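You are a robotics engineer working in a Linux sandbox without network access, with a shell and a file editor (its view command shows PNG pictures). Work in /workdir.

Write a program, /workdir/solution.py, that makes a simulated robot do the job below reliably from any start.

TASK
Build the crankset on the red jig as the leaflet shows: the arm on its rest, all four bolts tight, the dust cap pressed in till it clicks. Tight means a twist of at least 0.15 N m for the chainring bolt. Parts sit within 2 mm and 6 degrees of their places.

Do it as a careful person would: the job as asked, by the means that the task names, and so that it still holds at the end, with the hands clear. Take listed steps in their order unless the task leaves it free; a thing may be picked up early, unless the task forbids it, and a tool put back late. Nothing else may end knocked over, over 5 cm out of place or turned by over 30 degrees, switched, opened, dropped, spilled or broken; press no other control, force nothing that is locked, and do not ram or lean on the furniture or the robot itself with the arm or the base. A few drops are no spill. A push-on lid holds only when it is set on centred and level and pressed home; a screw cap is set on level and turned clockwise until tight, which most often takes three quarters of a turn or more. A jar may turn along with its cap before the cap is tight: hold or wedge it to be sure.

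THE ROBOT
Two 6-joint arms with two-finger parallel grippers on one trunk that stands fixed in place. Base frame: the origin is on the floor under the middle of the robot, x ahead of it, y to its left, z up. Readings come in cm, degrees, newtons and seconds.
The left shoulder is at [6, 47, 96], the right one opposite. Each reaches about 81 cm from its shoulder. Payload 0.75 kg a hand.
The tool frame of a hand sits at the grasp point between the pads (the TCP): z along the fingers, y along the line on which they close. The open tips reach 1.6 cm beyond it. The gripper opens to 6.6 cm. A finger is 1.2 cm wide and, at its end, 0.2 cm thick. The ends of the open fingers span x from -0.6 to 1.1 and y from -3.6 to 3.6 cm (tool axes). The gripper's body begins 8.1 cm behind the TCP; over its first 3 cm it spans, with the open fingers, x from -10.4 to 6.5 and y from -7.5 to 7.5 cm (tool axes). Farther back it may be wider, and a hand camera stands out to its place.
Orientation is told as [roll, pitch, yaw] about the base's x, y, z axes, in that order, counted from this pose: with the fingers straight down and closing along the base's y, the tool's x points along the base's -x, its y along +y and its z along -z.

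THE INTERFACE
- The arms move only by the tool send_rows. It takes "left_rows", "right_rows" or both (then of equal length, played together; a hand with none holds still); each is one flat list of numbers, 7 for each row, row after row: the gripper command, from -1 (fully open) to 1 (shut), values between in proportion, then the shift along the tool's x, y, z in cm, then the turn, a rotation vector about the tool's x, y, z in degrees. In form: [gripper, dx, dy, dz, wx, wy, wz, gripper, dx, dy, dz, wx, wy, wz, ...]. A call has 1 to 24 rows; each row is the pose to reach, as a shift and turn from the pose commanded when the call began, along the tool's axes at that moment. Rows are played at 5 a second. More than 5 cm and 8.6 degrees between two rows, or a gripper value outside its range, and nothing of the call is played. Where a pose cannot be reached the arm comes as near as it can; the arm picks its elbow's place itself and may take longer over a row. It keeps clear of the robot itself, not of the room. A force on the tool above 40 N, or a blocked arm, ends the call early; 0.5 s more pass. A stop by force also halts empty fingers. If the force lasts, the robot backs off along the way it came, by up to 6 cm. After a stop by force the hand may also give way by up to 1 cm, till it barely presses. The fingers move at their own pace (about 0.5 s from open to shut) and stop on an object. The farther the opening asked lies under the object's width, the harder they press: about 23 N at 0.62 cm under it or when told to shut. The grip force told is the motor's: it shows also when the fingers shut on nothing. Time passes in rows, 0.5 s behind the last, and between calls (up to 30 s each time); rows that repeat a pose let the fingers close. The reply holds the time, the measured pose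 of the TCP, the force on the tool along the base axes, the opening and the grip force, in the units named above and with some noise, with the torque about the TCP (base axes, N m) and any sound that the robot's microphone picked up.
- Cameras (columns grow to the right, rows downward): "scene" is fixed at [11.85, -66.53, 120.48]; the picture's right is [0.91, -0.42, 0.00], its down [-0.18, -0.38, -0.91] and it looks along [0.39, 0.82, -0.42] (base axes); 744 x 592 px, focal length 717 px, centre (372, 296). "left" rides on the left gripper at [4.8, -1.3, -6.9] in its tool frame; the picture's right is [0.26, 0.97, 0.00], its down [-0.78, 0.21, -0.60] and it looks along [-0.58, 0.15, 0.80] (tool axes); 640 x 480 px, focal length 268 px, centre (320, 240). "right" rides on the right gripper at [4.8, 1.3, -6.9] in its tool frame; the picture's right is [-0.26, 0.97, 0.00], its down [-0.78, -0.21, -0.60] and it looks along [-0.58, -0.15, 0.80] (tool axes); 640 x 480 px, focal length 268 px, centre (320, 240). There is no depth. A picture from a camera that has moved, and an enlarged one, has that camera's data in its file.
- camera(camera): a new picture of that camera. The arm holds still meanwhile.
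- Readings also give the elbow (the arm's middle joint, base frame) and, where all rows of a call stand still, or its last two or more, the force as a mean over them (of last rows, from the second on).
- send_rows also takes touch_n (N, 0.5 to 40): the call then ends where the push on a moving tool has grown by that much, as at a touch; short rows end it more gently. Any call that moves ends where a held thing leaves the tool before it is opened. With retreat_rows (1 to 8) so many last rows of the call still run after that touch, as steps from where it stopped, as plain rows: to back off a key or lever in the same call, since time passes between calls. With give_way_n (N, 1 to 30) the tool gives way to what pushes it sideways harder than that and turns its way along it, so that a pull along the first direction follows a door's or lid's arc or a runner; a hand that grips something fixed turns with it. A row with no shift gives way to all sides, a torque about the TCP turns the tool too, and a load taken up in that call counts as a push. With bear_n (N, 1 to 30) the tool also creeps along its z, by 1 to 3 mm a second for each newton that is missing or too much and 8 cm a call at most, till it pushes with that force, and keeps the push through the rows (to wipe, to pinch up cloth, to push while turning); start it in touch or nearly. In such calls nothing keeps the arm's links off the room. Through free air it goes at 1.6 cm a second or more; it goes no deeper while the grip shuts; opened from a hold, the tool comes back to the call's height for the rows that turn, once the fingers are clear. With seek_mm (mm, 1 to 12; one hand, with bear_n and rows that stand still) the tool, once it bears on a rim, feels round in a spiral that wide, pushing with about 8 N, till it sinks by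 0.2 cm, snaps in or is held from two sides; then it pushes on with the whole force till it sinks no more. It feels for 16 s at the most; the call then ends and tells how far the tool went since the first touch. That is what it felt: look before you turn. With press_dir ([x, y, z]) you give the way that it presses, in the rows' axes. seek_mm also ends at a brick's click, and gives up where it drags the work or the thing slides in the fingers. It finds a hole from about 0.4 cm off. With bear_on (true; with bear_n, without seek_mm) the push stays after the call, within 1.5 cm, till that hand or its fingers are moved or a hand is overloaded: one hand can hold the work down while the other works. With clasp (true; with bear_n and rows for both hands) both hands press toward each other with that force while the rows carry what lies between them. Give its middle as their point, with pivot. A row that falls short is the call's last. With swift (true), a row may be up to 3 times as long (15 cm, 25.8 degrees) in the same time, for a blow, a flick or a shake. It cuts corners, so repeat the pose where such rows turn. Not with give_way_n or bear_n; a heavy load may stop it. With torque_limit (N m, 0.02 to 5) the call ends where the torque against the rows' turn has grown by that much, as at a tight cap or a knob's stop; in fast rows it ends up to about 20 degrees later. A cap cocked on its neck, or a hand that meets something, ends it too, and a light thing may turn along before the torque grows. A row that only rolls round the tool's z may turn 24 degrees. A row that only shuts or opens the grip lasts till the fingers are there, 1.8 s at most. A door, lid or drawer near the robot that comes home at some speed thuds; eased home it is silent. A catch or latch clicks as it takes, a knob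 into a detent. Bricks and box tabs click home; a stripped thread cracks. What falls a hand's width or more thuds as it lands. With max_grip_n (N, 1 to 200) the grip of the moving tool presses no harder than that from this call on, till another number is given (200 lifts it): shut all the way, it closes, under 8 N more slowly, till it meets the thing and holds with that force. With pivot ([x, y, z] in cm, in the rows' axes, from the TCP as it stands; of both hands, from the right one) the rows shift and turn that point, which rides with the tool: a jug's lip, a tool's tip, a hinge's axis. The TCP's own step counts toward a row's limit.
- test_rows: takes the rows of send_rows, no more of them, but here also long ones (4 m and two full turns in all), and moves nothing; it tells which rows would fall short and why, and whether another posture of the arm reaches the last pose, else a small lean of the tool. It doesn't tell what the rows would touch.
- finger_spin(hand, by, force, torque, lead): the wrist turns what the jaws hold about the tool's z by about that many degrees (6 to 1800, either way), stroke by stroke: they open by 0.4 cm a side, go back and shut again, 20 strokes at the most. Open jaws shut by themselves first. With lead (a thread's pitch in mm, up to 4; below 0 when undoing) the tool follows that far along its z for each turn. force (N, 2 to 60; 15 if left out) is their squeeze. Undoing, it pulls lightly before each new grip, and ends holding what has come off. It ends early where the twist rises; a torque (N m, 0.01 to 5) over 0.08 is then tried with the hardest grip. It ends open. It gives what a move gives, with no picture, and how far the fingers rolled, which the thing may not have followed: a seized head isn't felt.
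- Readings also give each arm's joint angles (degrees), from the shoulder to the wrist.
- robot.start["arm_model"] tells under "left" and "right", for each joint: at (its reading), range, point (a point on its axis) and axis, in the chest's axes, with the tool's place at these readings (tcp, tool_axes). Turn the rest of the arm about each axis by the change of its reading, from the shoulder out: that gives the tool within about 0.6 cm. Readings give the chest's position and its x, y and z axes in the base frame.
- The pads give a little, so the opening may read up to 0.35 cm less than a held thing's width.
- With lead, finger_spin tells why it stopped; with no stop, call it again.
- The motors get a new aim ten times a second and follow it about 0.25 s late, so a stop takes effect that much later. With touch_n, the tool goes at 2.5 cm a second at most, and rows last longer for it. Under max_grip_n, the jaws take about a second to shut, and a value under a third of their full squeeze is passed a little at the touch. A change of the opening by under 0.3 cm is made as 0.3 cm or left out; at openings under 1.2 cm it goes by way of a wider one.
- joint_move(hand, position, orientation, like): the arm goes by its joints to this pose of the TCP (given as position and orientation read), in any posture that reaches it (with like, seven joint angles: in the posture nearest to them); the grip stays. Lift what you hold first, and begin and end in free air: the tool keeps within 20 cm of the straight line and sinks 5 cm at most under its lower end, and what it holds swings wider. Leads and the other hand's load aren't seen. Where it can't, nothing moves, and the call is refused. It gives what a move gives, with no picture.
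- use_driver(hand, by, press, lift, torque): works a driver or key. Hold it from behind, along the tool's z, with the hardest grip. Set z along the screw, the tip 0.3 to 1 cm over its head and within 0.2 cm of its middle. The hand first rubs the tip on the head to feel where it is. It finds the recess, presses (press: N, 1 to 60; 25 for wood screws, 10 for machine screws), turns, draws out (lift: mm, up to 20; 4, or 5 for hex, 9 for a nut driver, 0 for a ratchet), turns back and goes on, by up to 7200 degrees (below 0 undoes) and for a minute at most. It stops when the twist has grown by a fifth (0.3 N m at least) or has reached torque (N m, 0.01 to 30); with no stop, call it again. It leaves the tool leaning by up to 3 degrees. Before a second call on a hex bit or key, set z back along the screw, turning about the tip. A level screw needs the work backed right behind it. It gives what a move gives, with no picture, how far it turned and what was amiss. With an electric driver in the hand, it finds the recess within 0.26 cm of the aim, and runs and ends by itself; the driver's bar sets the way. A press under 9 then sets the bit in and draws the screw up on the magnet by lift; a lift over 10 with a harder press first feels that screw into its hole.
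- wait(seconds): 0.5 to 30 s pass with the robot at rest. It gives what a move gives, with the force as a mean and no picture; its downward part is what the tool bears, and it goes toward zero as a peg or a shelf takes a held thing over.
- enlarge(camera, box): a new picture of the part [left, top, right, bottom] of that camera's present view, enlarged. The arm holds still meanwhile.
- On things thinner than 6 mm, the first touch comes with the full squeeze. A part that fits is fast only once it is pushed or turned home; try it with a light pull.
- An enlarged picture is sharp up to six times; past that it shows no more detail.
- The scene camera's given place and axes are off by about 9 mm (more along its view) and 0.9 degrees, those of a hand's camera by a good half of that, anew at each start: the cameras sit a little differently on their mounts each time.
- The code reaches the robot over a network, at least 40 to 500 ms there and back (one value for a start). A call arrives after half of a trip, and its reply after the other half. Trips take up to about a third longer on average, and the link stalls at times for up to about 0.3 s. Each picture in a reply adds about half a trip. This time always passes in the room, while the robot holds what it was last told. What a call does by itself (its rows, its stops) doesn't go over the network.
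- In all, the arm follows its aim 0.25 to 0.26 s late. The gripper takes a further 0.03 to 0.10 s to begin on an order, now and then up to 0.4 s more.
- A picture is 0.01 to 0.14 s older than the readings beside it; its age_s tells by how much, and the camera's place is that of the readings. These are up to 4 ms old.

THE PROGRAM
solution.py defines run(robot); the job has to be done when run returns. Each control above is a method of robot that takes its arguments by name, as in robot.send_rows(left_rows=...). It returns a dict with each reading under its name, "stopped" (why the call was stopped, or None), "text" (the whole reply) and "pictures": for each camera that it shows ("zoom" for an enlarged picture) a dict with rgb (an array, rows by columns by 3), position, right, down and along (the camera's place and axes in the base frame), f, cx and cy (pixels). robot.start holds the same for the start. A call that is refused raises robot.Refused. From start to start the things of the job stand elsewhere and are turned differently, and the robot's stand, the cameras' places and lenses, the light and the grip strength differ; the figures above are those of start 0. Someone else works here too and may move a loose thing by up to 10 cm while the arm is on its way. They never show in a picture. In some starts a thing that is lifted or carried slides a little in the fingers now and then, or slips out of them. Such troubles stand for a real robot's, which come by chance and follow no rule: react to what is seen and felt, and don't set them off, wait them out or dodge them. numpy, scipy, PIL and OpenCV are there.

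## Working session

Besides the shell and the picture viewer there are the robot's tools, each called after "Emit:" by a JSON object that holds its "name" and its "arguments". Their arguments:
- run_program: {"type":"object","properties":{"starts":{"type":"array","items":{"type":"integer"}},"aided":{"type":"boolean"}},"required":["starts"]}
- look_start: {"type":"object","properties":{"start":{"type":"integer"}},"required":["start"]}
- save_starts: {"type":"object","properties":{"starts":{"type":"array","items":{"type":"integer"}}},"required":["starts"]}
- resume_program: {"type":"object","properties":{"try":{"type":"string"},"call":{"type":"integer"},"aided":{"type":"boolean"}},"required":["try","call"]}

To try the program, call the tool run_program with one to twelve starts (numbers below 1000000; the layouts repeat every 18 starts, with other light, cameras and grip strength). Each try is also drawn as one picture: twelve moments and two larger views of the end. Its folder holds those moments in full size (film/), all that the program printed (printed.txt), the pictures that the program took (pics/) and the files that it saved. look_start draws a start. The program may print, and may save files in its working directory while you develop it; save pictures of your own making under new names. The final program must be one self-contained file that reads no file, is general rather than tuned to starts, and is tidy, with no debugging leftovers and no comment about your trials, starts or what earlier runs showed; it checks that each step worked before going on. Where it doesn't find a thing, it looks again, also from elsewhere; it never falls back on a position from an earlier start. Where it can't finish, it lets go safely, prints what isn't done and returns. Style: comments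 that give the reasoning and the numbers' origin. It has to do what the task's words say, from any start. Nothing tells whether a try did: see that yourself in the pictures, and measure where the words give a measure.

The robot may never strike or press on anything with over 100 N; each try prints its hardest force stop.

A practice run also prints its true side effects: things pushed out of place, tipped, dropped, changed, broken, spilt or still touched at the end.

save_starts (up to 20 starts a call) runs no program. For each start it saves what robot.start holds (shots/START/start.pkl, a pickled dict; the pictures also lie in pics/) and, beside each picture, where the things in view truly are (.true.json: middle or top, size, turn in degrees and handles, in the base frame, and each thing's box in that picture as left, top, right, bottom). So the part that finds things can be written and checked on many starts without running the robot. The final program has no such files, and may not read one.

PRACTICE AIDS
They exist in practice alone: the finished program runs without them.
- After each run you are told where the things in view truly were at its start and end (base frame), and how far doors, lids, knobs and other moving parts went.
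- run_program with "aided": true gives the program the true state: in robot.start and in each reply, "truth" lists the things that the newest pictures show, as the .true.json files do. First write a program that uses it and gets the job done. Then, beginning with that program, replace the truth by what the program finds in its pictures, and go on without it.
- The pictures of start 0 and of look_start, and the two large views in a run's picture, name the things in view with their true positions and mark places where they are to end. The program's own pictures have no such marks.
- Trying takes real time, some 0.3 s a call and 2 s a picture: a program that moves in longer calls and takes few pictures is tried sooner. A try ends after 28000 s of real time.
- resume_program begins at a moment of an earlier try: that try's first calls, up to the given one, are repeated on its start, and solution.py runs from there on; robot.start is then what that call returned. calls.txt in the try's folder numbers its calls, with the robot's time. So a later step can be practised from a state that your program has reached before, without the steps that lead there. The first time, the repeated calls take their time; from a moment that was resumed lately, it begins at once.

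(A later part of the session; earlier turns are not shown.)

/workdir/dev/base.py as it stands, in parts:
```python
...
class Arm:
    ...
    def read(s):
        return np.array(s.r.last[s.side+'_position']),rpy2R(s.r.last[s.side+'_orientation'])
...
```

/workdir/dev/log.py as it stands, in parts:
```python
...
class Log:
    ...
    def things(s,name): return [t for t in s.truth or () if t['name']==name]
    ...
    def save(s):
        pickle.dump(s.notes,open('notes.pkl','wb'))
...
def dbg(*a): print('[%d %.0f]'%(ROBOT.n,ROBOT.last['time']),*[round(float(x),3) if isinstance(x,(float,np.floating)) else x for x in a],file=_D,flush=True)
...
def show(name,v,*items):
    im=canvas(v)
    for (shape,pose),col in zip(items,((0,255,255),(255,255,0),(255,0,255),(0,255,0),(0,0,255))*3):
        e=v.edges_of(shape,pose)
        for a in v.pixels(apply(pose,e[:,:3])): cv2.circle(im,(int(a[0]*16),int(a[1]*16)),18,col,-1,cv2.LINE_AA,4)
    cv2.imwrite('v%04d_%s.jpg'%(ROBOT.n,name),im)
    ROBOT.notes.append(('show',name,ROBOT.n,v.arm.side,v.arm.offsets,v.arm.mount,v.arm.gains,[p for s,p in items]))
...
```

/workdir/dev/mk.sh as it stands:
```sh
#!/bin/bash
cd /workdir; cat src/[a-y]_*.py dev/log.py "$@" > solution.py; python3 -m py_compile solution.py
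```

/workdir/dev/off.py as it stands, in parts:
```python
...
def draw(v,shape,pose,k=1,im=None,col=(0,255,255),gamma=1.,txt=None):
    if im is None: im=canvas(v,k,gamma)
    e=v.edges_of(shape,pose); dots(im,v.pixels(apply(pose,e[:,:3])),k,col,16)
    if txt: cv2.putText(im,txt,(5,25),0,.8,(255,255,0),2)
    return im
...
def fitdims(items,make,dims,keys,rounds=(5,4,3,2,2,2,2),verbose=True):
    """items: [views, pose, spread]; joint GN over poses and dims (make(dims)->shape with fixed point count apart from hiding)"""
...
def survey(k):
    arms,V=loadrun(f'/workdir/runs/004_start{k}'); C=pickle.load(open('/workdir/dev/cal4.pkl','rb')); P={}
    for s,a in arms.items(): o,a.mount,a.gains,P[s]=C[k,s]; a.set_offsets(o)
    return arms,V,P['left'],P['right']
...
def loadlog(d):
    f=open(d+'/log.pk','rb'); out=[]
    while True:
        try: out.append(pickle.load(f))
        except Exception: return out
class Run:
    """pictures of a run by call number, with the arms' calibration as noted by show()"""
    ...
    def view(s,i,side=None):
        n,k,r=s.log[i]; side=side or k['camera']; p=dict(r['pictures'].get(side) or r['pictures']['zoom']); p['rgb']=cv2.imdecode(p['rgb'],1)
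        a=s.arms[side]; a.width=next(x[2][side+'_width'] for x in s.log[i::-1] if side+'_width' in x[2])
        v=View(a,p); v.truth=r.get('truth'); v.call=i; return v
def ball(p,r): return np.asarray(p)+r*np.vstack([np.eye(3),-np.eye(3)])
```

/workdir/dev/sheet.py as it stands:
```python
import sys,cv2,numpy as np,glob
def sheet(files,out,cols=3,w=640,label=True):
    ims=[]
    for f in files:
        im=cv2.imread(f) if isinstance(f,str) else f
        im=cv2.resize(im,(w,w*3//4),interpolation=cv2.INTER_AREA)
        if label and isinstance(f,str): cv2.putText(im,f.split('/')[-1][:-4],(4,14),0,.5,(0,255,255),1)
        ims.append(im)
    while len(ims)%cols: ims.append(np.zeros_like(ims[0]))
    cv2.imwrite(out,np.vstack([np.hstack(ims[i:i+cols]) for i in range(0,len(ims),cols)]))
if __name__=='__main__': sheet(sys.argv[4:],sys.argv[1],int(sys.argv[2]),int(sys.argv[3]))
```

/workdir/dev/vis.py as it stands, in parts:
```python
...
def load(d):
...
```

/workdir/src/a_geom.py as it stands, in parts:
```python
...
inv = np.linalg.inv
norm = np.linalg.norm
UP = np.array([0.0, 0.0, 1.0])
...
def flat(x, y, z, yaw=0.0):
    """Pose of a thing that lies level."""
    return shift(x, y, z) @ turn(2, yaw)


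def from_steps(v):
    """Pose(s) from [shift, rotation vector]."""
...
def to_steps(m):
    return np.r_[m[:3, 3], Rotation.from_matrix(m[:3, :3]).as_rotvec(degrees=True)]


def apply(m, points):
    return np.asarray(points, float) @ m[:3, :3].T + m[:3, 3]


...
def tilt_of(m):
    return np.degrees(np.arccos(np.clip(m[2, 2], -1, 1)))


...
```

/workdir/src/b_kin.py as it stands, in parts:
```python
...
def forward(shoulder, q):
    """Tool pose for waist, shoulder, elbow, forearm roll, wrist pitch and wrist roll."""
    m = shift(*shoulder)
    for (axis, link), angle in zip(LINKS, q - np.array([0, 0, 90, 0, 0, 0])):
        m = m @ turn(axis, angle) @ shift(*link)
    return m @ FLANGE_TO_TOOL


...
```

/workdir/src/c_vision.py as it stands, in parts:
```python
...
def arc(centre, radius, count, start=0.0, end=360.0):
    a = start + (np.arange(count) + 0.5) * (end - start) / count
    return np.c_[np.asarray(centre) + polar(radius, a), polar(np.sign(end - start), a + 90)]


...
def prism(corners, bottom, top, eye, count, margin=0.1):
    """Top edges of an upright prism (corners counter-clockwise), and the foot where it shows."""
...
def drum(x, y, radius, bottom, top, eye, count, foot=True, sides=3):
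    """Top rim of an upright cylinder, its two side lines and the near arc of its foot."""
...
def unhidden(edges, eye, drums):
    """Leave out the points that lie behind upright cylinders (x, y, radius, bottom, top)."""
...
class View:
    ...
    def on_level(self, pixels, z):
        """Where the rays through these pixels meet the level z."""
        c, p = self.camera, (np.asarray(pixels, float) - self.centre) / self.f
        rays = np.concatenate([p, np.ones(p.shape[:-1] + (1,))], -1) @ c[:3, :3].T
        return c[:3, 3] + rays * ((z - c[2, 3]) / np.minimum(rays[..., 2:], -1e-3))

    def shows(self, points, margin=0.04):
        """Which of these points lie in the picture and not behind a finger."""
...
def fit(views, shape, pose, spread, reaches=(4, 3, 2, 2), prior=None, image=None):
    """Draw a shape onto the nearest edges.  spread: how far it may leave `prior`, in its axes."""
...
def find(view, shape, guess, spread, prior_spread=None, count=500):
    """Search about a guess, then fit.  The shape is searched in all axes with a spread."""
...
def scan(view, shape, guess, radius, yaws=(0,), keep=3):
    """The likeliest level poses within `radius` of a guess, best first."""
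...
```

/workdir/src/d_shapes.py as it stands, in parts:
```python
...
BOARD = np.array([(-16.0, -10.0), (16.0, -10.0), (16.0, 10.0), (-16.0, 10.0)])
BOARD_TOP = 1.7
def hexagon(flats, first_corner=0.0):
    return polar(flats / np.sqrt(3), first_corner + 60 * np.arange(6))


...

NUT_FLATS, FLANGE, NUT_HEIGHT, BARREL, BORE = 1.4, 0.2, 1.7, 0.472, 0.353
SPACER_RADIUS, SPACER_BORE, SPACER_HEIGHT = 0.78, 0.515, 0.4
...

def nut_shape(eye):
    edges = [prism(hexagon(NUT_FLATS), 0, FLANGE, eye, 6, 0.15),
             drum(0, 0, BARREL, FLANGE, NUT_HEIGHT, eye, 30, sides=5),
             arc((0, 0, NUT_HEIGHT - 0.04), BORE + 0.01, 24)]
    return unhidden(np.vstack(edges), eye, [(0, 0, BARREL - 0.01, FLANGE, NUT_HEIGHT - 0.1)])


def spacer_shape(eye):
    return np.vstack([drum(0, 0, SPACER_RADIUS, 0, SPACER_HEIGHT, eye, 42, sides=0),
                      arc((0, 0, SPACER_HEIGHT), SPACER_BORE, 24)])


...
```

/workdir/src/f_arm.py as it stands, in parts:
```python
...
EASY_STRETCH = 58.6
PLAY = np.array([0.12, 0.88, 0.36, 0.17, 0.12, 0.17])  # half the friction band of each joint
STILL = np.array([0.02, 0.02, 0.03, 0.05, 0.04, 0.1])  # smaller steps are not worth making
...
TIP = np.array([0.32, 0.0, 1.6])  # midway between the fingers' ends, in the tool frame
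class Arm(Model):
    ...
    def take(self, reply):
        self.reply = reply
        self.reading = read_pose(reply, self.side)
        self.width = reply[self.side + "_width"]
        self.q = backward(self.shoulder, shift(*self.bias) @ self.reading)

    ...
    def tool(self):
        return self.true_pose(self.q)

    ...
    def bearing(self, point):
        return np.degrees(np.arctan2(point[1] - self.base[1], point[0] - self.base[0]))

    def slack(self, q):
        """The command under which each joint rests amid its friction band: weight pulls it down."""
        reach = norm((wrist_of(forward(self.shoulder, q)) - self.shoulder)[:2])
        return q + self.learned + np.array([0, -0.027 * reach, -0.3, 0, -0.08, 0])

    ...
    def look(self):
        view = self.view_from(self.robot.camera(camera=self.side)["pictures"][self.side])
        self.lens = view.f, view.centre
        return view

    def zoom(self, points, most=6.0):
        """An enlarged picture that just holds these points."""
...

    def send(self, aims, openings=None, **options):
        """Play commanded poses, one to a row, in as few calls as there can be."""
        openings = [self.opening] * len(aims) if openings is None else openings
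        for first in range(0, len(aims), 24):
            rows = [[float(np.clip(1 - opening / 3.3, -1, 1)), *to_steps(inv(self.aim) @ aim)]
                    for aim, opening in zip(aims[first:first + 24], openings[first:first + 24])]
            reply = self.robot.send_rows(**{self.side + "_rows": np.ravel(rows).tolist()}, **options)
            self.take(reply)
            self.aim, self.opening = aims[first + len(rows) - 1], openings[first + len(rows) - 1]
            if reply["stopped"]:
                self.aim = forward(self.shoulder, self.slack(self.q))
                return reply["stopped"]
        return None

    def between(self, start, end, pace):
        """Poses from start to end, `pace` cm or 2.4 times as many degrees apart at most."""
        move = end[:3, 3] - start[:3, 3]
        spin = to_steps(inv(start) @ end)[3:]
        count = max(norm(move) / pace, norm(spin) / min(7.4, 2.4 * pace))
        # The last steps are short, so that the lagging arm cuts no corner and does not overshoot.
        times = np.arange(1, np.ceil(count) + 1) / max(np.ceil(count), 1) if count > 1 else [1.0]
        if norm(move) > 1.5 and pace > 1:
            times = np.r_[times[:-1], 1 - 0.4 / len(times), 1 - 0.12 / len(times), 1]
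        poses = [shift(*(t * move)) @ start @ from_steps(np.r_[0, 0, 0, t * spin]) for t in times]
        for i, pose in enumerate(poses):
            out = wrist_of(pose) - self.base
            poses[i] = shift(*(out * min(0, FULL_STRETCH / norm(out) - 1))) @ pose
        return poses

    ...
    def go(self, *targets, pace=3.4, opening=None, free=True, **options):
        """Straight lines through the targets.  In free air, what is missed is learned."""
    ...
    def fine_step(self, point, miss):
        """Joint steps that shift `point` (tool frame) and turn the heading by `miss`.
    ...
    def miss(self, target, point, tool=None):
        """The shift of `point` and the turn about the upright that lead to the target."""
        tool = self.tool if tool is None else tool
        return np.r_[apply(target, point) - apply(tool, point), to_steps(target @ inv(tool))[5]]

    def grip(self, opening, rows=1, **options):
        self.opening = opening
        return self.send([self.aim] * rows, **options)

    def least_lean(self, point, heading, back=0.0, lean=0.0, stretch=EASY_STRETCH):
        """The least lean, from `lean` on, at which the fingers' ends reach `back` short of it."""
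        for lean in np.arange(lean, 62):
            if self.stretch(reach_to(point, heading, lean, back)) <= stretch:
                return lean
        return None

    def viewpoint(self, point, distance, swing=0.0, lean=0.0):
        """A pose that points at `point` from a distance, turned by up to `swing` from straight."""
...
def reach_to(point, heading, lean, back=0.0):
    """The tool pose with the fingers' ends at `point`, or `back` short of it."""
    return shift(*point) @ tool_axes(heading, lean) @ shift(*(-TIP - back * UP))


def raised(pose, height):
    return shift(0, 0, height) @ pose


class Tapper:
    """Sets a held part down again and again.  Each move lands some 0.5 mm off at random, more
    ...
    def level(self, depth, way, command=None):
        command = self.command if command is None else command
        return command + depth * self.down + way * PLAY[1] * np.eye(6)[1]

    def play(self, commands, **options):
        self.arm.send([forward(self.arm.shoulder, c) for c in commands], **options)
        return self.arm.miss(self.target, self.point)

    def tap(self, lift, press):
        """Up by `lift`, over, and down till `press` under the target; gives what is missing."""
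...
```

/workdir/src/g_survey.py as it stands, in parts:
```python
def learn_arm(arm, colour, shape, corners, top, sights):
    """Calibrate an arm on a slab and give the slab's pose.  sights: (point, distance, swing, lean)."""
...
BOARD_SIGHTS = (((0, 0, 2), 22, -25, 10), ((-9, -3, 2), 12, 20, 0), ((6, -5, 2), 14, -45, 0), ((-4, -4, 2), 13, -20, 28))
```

View /tmp/a.png

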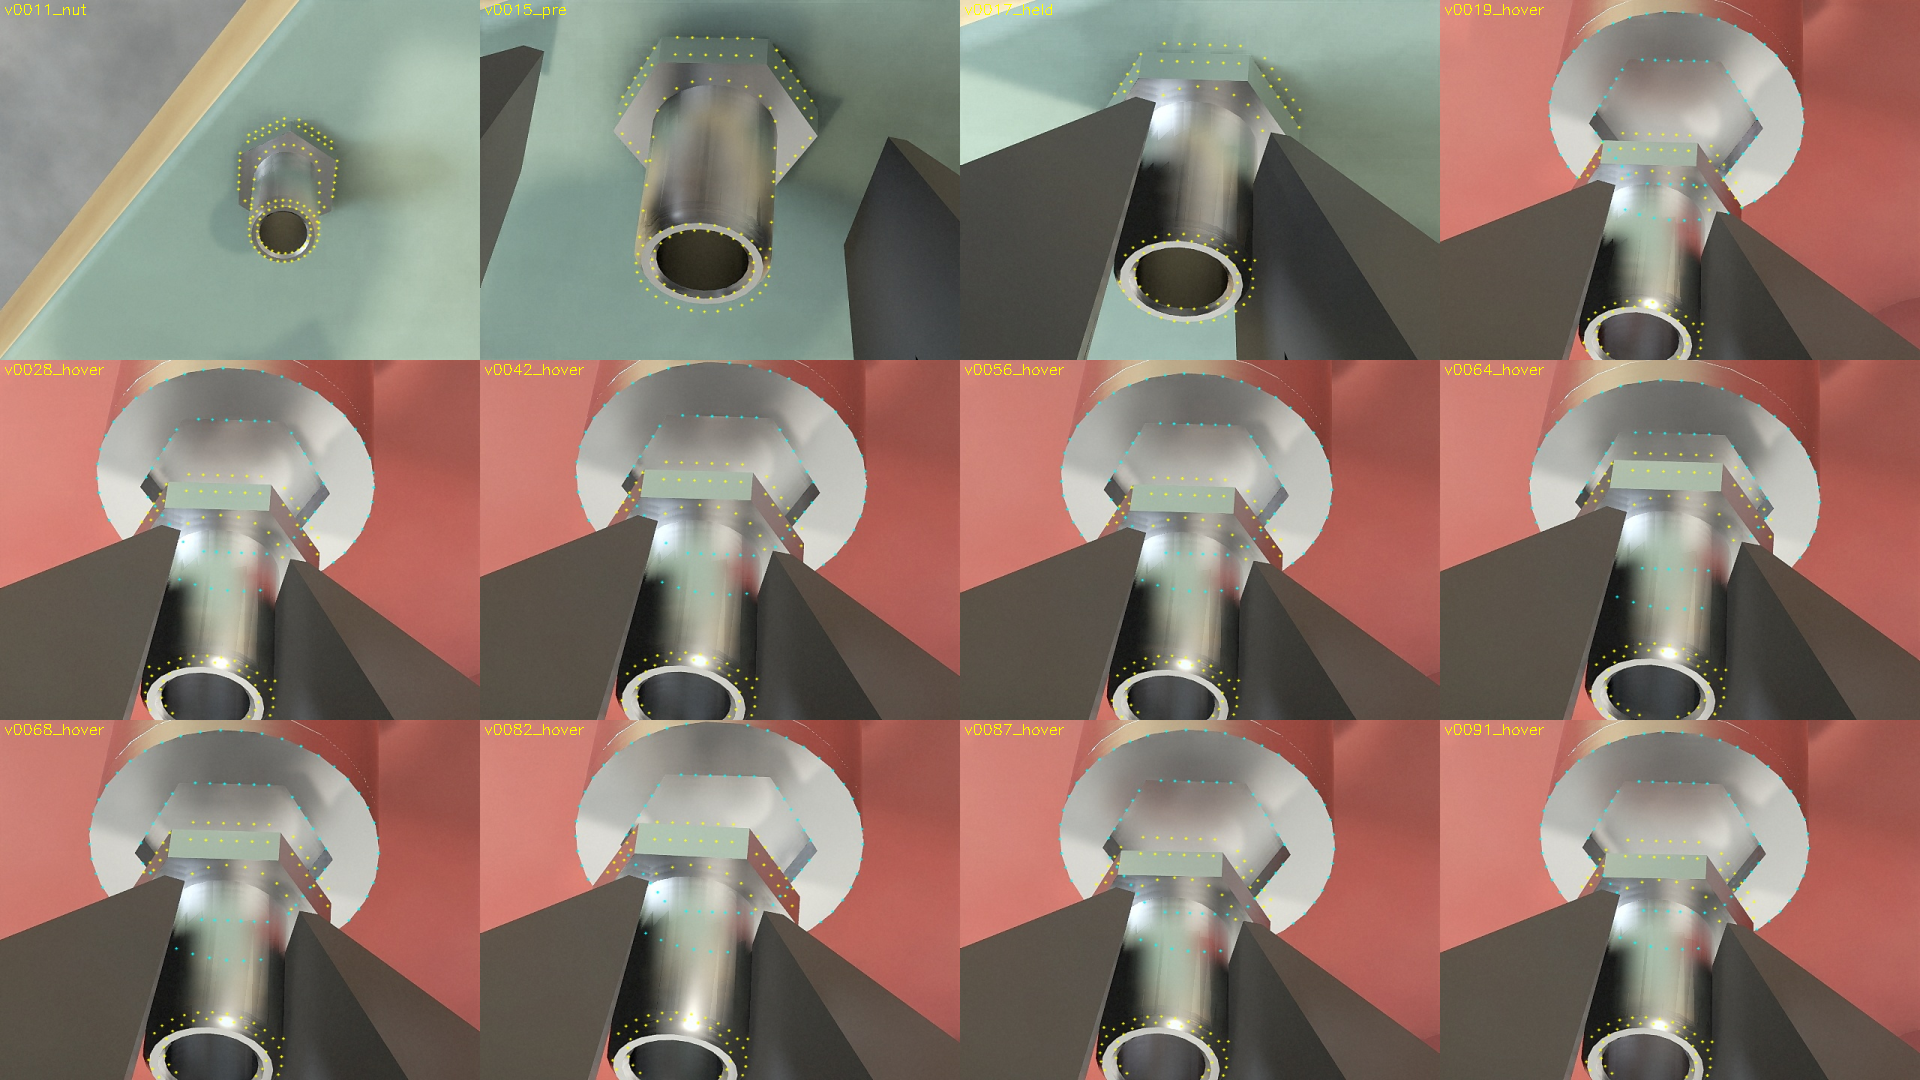

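```bash
cd /workdir && cat > /tmp/t.py <<'E'
exec(open('dev/off.py').read())
def make(d,eye,hide):
    E=[prism(hexagon(d['af']),0,d['fl'],eye,8,0.15)]
    dr=drum(0,0,d['br'],d['fl'],d['h']-.15,eye,30,sides=8)[30:]
    E+=[dr,arc((0,0,d['h']),d['to'],36),arc((0,0,d['h']),d['ti'],36)]
    E=np.vstack(E)
    return unhidden(E,eye,[(0,0,d['br']-.01,d['fl'],d['h']-.12)]) if hide else E
dims=dict(af=1.4,fl=.3,br=.475,h=1.7,to=.42,ti=.35)
R=Run('010_start10'); items=[]
for n in R.shows[:9]:
    v=R.view(n[2]); sh=lambda e:make(dims,e,True)
    f=find(v,sh,n[7][0],[.1,.1,.06,1.5,1.5,2],count=900); items.append([[v],f.pose,[.3,.3,.2,3,3,3]])
arms,V,J,B=survey(0)
for c in (75,80):
    v=[x for x in V if x.call==c][0]; p=v.on_level((470,270),74 if c==75 else 75.7)
    f=max((find(v,sh,q,[.1,.1,.1,.5,.5,8]) for q in scan(v,sh,flat(*p),.5,(0,20,40))),key=lambda f:f.share); items.append([[v],f.pose,[.3,.3,.2,1,1,3]])
fitdims(items,make,dims,['fl','br','h','to','ti'])
ims=[]
for it in [items[i] for i in (1,2,4,7,9,10)]:
    f=fit(it[0],sh,it[1],[.1,.1,.1,1,1,1]); print(f.share,f.pose[:3,3],tilt_of(f.pose))
    ims.append(draw(it[0][0],sh,f.pose,gamma=.7))
cv2.imwrite('/tmp/a.png',np.vstack([np.hstack(ims[:3]),np.hstack(ims[3:])]))
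E
rm -f /tmp/a.png; python3 /tmp/t.py
```

```text
{'fl': '0.303(0.001)', 'br': '0.492(0.001)', 'h': '1.679(0.003)', 'to': '0.437(0.001)', 'ti': '0.372(0.001)'}
0.9811320754716981 [33.93 -9.83 73.79] 0.3163495509769538
0.9576271186440678 [ 33.91 -10.09  73.82] 0.17785731400636204
0.9431818181818182 [49.65  2.71 78.94] 1.0973532638279266
0.826530612244898 [49.5   2.87 78.66] 4.213043798964731
0.5534591194968553 [ 37.65 -16.49  73.41] 2.108472797578678
0.6114649681528662 [ 43.99 -19.43  75.16] 1.624930729078191
```

View /tmp/a.png

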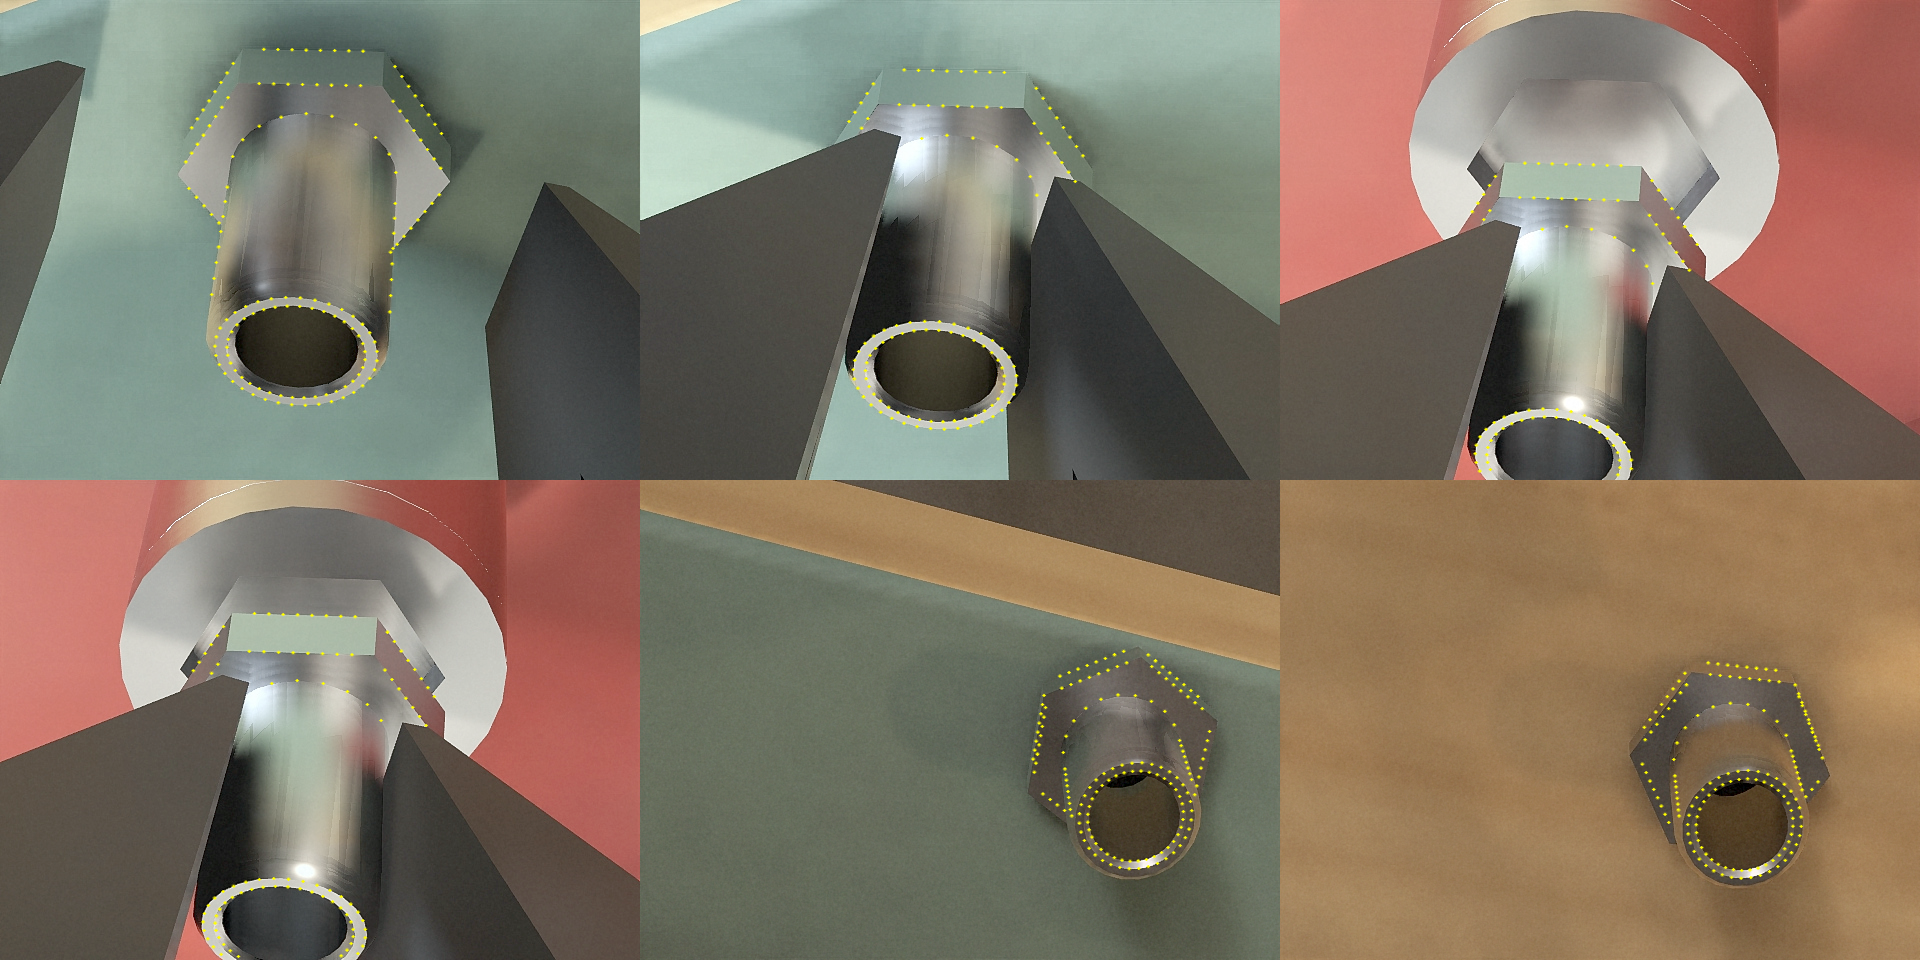

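```bash
cd /workdir && cat > /tmp/t.py <<'E'
exec(open('dev/off.py').read())
for d in sorted(glob.glob('runs/00[67]*')+glob.glob('runs/010*')):
    if not os.path.exists(d+'/notes.pkl'): continue
    N=[n for n in pickle.load(open(d+'/notes.pkl','rb')) if n[0]=='go']
    if len(N)<8: continue
    B=np.array([n[2] for n in N]);W=np.array([n[3] for n in N]);Q=np.array([n[4] for n in N]);S=np.array([n[5] for n in N]);C=np.array([n[6] for n in N])
    out=[]
    for j in range(6):
        ok=(np.abs(W-B)[:,j]>1.)&(S[:,j]*(W-B)[:,j]>0)
        A=np.c_[np.ones(ok.sum()),-S[ok,j]]; y=(Q-C)[ok,j]; k=np.linalg.lstsq(A,y,rcond=None)[0]
        out.append('%5.2f %4.2f (%.2f n%d)'%(k[0],k[1],(y-A@k).std(),ok.sum()))
    print(d[5:],' | '.join(out))
E
python3 /tmp/t.py 2>/dev/null
```

```text
007_start1 -0.04 0.17 (0.02 n5) |  1.27 1.02 (0.19 n15) |  0.47 0.60 (0.30 n18) | -0.18 0.18 (0.00 n1) | -0.05 0.27 (0.26 n21) |  0.00 0.23 (0.20 n12)
007_start10 -0.00 0.19 (0.03 n8) |  1.24 1.14 (0.30 n16) |  0.97 0.80 (0.54 n21) |  0.00 0.19 (0.14 n11) | -0.35 0.46 (0.29 n17) |  0.04 0.21 (0.14 n16)
007_start7 -0.00 0.15 (0.04 n4) |  1.38 0.99 (0.22 n17) |  0.35 0.51 (0.30 n8) |  0.02 -0.02 (0.00 n1) |  0.09 0.18 (0.17 n22) |  0.10 0.30 (0.27 n7)
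010_start1  0.07 0.18 (0.02 n5) |  1.06 0.91 (0.03 n7) |  0.61 0.57 (0.08 n5) |  0.00 0.00 (nan n0) | -0.20 0.16 (0.17 n6) | -0.15 0.14 (0.22 n6)
010_start10 -0.01 0.17 (0.06 n7) |  1.30 1.08 (0.29 n6) |  0.76 0.59 (0.67 n5) | -0.11 0.14 (0.15 n5) | -0.35 0.25 (0.43 n6) |  0.09 0.18 (0.23 n6)
```

```bash
cd /workdir && python3 - <<'E'
s=open('src/f_arm.py').read()
s=s.replace("PLAY = np.array([0.12, 0.88, 0.36, 0.17, 0.12, 0.17])","PLAY = np.array([0.16, 0.96, 0.5, 0.15, 0.18, 0.18])")
s=s.replace("np.array([0, -0.027 * reach, -0.3, 0, -0.08, 0])","np.array([0, -0.025 * reach, -0.5, 0, 0.08, 0])")
a=s.index('    def send('); b=s.index('    def between')
s=s[:a]+'''    def send(self, aims, **options):
        """Play commanded poses, one to a row or more if it is long, in as few calls as can be."""
        poses = [self.aim]
        for aim in aims:
            last, step = poses[-1], to_steps(inv(poses[-1]) @ aim)
            count = int(max(norm(step[:3]) / 4.9, norm(step[3:]) / 8.5)) + 1
            poses += [last @ from_steps(step * (i + 1) / count) for i in range(count)]
        for first in range(1, len(poses), 24):
            part = poses[first:first + 24]
            rows = [[float(np.clip(1 - self.opening / 3.3, -1, 1)), *to_steps(inv(self.aim) @ pose)]
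                    for pose in part]
            self.take(self.robot.send_rows(**{self.side + "_rows": np.ravel(rows).tolist()},
                                           **options))
            self.aim = part[-1]
            if self.reply["stopped"]:
                self.aim = forward(self.shoulder, self.slack(self.q))
                return self.reply["stopped"]
        return None

'''+s[b:]
open('src/f_arm.py','w').write(s)
s=open('src/d_shapes.py').read()
s=s.replace("NUT_FLATS, FLANGE, NUT_HEIGHT, BARREL, BORE = 1.4, 0.2, 1.7, 0.472, 0.353","NUT_FLATS, FLANGE, NUT_HEIGHT, BARREL = 1.4, 0.3, 1.68, 0.492")
a=s.index('def nut_shape'); b=s.index('def spacer_shape')
s=s[:a]+'''def nut_shape(eye):
    edges = [prism(hexagon(NUT_FLATS), 0, FLANGE, eye, 6, 0.15),
             drum(0, 0, BARREL, FLANGE, NUT_HEIGHT - 0.15, eye, 30, sides=7)[30:],
             arc((0, 0, NUT_HEIGHT), 0.437, 28), arc((0, 0, NUT_HEIGHT), 0.372, 24)]
    return unhidden(np.vstack(edges), eye, [(0, 0, BARREL - 0.01, FLANGE, NUT_HEIGHT - 0.12)])


'''+s[b:]
open('src/d_shapes.py','w').write(s)
E
cat > dev/e8.py <<'E'
def settle(A,G,point=TIP,tol=.12,n=3):
    T=Tapper(A,G,point)
    for i in range(n):
        m=A.miss(G,point)
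        if norm(m[:3])<tol: break
        if i: T.command=T.command+A.fine_step(point,m*.9)
        T.play([T.level(0,-np.sign(m[2])*(abs(m[2])>.05))])
    return A.miss(G,point)
def run(robot):
    robot=Log(robot)
    try:
        R=Arm(robot,'right'); TT={n:robot.things(n) for n in('sleeve nut','dust cap','chainring bolt','chainring spacer','crank')}
        B=learn_arm(R,woodness,board_shape,BOARD,BOARD_TOP,BOARD_SIGHTS); robot.notes.append(('B',B))
        def see(name,p,dist,swing,lean,r,full=False):
            P=R.viewpoint(p,dist,swing,lean); R.go(raised(R.tool,max(0,86-R.tool[2,3])),raised(P,max(0,86-P[2,3])),P)
            if full: show(name,R.look())
            if r: show(name,R.zoom(ball(p,r)))
        hub=apply(B,(-10.6,4.6,4.5))
        see('crank',apply(B,(-4,4.6,4)),9,0,0,0,True); see('crank',apply(B,(-4,4.6,4)),7,-40,30,0,True)
        for sw,le in((0,0),(50,20),(-50,20),(0,45)): see('hub',hub,5,sw,le,2.6,True)
        see('end',apply(B,(4,4.6,4.5)),5,0,25,4)
        b=apply(B,(-10.1,-7.8,3.5)); s=apply(B,(1.9,-3.6,2.9))
        for le in(0,42): see('bolt',b,2.5,0,le,1.3)
        for le in(0,42): see('spacer',s,2.5,0,le,1.1)
        for t in TT['dust cap']+[t for t in TT['sleeve nut'] if t['tilt']>20]:
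            if norm(np.array(t['centre'])-R.base)<72:
                for le in(0,40): see(t['name'][-3:],np.array(t['centre']),4,0,le,2)
        g=apply(B,(-10.1,-7.8,3.35)); h=R.bearing(g); G=reach_to(g,h,R.least_lean(g,h))
        R.go(raised(R.tool,5),raised(G,6),raised(G,1.5),opening=2.6); R.go(raised(G,.2),pace=1); dbg(settle(R,G)); show('boltpre',R.zoom(ball(g,1.3))); R.grip(0); dbg('w',R.width,R.reply['right_grip_force']); show('boltheld',R.zoom(ball(g,1.3)))
        H=inv(R.tool)@flat(*apply(B,(-10.1,-7.8,2.0)))
        R.go(raised(R.tool,3),pace=1); show('boltup',R.zoom(ball(apply(R.tool@H,UP),1.3)))
        W=flat(*apply(B,(-6,-8,1.7))); G=W@inv(H); R.go(raised(G,4),raised(G,.6)); T=Tapper(R,G,H[:3,3]); dbg(T.tap(.3,.3)); show('boltdown',R.zoom(ball(W[:3,3]+UP,1.3))); R.grip(2.6); R.go(raised(R.tool,3),pace=1)
        for le in(0,20,45): see('boltfree',W[:3,3]+UP,3,0,le,1.3)
    finally: robot.save()
E
dev/mk.sh dev/e8.py
```

```text
(no output)
```

Emit:
{"name": "run_program", "arguments": {"starts": [6,12], "aided": true}}

```text
start 6: the program ran to its end; ended at 128 s after 70 calls; force stops 2, the hardest at 95 N; side effects: none; picture: runs/011_start6/film.png
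truly, at the start (base frame, cm): small chainring middle [45.7, 25.2, 77.0], turned -101.0 degrees; large chainring middle [49.2, 43.3, 77.0], turned -101.0 degrees; crank middle [47.1, -27.8, 77.8], turned -90.0 degrees; sleeve nut middle [30.3, -29.5, 74.8], turned -56.0 degrees; chainring spacer middle [38.9, -29.5, 76.9], turned -90.0 degrees; sleeve nut middle [29.1, -12.0, 74.8], turned 3.0 degrees; chainring spacer middle [38.9, -33.5, 76.9], turned -90.0 degrees; sleeve nut middle [30.4, -45.4, 74.6], turned 4.0 degrees; chainring spacer middle [38.9, -37.5, 76.9], turned -90.0 degrees; sleeve nut middle [35.2, -50.5, 74.8], turned -139.0 degrees; chainring spacer middle [38.9, -41.5, 76.9], turned -90.0 degrees; dust cap middle [33.9, -33.6, 76.3], turned -98.0 degrees; chainring bolt middle [34.7, -17.5, 76.9], turned -90.0 degrees; chainring bolt middle [34.7, -21.5, 76.9], turned -90.0 degrees; chainring bolt middle [38.9, -17.5, 76.9], turned -90.0 degrees; chainring bolt middle [38.9, -21.5, 76.9], turned -90.0 degrees
truly, at the end (base frame, cm): small chainring middle [45.7, 25.2, 77.0], turned -101.0 degrees; large chainring middle [49.2, 43.3, 77.0], turned -101.0 degrees; crank middle [47.1, -27.8, 77.8], turned -90.0 degrees; chainring spacer middle [38.9, -29.5, 76.9], turned -90.0 degrees; sleeve nut middle [29.1, -12.0, 74.8], turned 3.0 degrees; chainring spacer middle [38.9, -33.5, 76.9], turned -90.0 degrees; sleeve nut middle [30.4, -45.4, 74.6], turned 4.0 degrees; chainring spacer middle [38.9, -37.5, 76.9], turned -90.0 degrees; sleeve nut middle [35.2, -50.5, 74.8], turned -139.0 degrees; chainring spacer middle [38.9, -41.5, 76.9], turned -90.0 degrees; dust cap middle [33.9, -33.6, 76.3], turned -98.0 degrees; chainring bolt middle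 [34.7, -17.5, 76.9], turned -90.0 degrees; chainring bolt middle [34.7, -21.5, 76.9], turned -90.0 degrees; chainring bolt middle [38.9, -17.5, 76.9], turned -90.0 degrees; chainring bolt middle [38.9, -21.5, 76.9], turned -90.0 degrees; crank board middle [42.5, -31.5, 77.1], turned -90.0 degrees
right [ 0.    0.04  0.11 -0.29  1.21 -2.92] [ 42.5  -31.43  74.01] -90.1 [0.27 0.12 0.19 0.19 0.33] [0.82 0.91 0.96 0.86 0.68]

start 12: the program ran to its end; ended at 113 s after 70 calls; force stops 1, the hardest at 45 N; side effects: none; picture: runs/011_start12/film.png
truly, at the start (base frame, cm): small chainring middle [42.9, 27.6, 77.0], turned -92.0 degrees; large chainring middle [43.5, 46.0, 77.0], turned -92.0 degrees; crank middle [47.1, -27.8, 77.8], turned -90.0 degrees; sleeve nut middle [30.2, -34.1, 74.8], turned 118.0 degrees; chainring spacer middle [38.9, -29.5, 76.9], turned -90.0 degrees; sleeve nut middle [28.2, -28.4, 74.8], turned -151.0 degrees; chainring spacer middle [38.9, -33.5, 76.9], turned -90.0 degrees; sleeve nut middle [44.8, -50.2, 74.6], turned -175.0 degrees; chainring spacer middle [38.9, -37.5, 76.9], turned -90.0 degrees; sleeve nut middle [29.5, -48.9, 74.8], turned 77.0 degrees; chainring spacer middle [38.9, -41.5, 76.9], turned -90.0 degrees; dust cap middle [29.1, -40.9, 74.6], turned 117.0 degrees; chainring bolt middle [34.7, -17.5, 76.9], turned -90.0 degrees; chainring bolt middle [34.7, -21.5, 76.9], turned -90.0 degrees; chainring bolt middle [38.9, -17.5, 76.9], turned -90.0 degrees; chainring bolt middle [38.9, -21.5, 76.9], turned -90.0 degrees
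truly, at the end (base frame, cm): small chainring middle [42.9, 27.6, 77.0], turned -92.0 degrees; large chainring middle [43.5, 46.0, 77.0], turned -92.0 degrees; crank middle [47.1, -27.8, 77.8], turned -90.0 degrees; sleeve nut middle [30.2, -34.1, 74.8], turned 118.0 degrees; chainring spacer middle [38.9, -29.5, 76.9], turned -90.0 degrees; sleeve nut middle [28.2, -28.4, 74.8], turned -151.0 degrees; chainring spacer middle [38.9, -33.5, 76.9], turned -90.0 degrees; sleeve nut middle [44.8, -50.2, 74.6], turned -175.0 degrees; chainring spacer middle [38.9, -37.5, 76.9], turned -90.0 degrees; sleeve nut middle [29.5, -48.9, 74.8], turned 77.0 degrees; chainring spacer middle [38.9, -41.5, 76.9], turned -90.0 degrees; dust cap middle [29.1, -40.9, 74.6], turned 117.0 degrees; chainring bolt middle [34.7, -17.5, 76.9], turned -90.0 degrees; chainring bolt middle [34.7, -21.5, 76.9], turned -90.0 degrees; chainring bolt middle [38.9, -17.5, 76.9], turned -90.0 degrees; chainring bolt middle [38.9, -21.5, 76.9], turned -90.0 degrees
right [-0.    0.01  0.22 -1.68  0.32 -0.58] [ 42.61 -31.17  74.06] -90.6 [0.23 0.14 0.17 0.49 0.49] [0.73 0.89 0.94 0.88 0.7 ]
```

```bash
cd /workdir && cat > /tmp/t.py <<'E'
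exec(open('dev/off.py').read())
for k in (6,12):
    L=loadlog(f'runs/011_start{k}')
    for i,(n,kk,r) in enumerate(L):
        if r.get('stopped'): print(k,i,r['stopped'],r['right_position'],r['right_orientation'],r['right_contact_force'],r['right_joint angles'],len(kk['right_rows'])//7)
    print([t for t in L[-1][2]['truth'] if 'board' in t['name']])
E
python3 /tmp/t.py; cat runs/011_start6/dbg.txt; ls runs/011_start6/film;  rm -f /tmp/a.png; python3 dev/sheet.py /tmp/a.png 5 384 $(ls runs/011_start6/v*.jpg)
```

```text
6 53 stopped in row 3 (left hand): the force on the tool passed its limit at 95 N (the readings are from after the stop) (hand on the other arm); the commanded pose is now the measured one [32.36, -9.78, 93.36] [-17.4, -18.9, 37.2] [5.4, 11.2, -2.2] [65.0, 17.1, 0.0, 95.5, -27.5, 61.9, 42.6] 5
6 54 stopped in row 3 (left hand): the force on the tool passed its limit at 88 N (the readings are from after the stop) (hand on the other arm); the commanded pose is now the measured one [32.32, -10.03, 93.21] [-18.7, -17.9, 36.6] [4.5, 10.5, -0.7] [65.2, 17.8, 0.0, 94.8, -27.9, 63.9, 43.2] 16
[]
12 28 stopped in row 16 (right hand): the arm was blocked (hand on the other arm); the commanded pose is now the measured one [35.11, -13.71, 90.23] [-12.0, -42.7, 32.4] [2.8, 3.5, -0.1] [62.1, 10.1, 0.0, 121.4, -66.1, 33.8, 87.0] 23
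12 51 stopped in row 6 (right hand): the arm was blocked (hand on something outside); the commanded pose is now the measured one [28.93, -46.73, 78.84] [65.5, 40.9, -31.4] [-1.5, 2.0, 3.4] [-44.9, 40.3, 0.0, 136.6, 59.0, 73.4, -43.6] 24
12 54 stopped in row 5 (right hand): the force on the tool passed its limit at 45 N (the readings are from after the stop); the commanded pose is now the measured one [32.56, -67.19, 80.51] [84.2, 30.6, 8.5] [4.5, -4.9, 1.4] [-52.4, 63.4, 0.0, 73.3, 31.6, 123.4, -38.1] 9
[]
[54 106] [  1.51 -10.53 -14.44   5.62]
[56 108] w 0.0 25.6
[61 114] [ 0.26 -0.07  2.99 -0.34]
00_0s.png
01_14s.png
02_28s.png
03_34s.png
04_50s.png
05_63s.png
06_75s.png
07_86s.png
08_100s.png
09_106s.png
10_119s.png
11_128s.png
```

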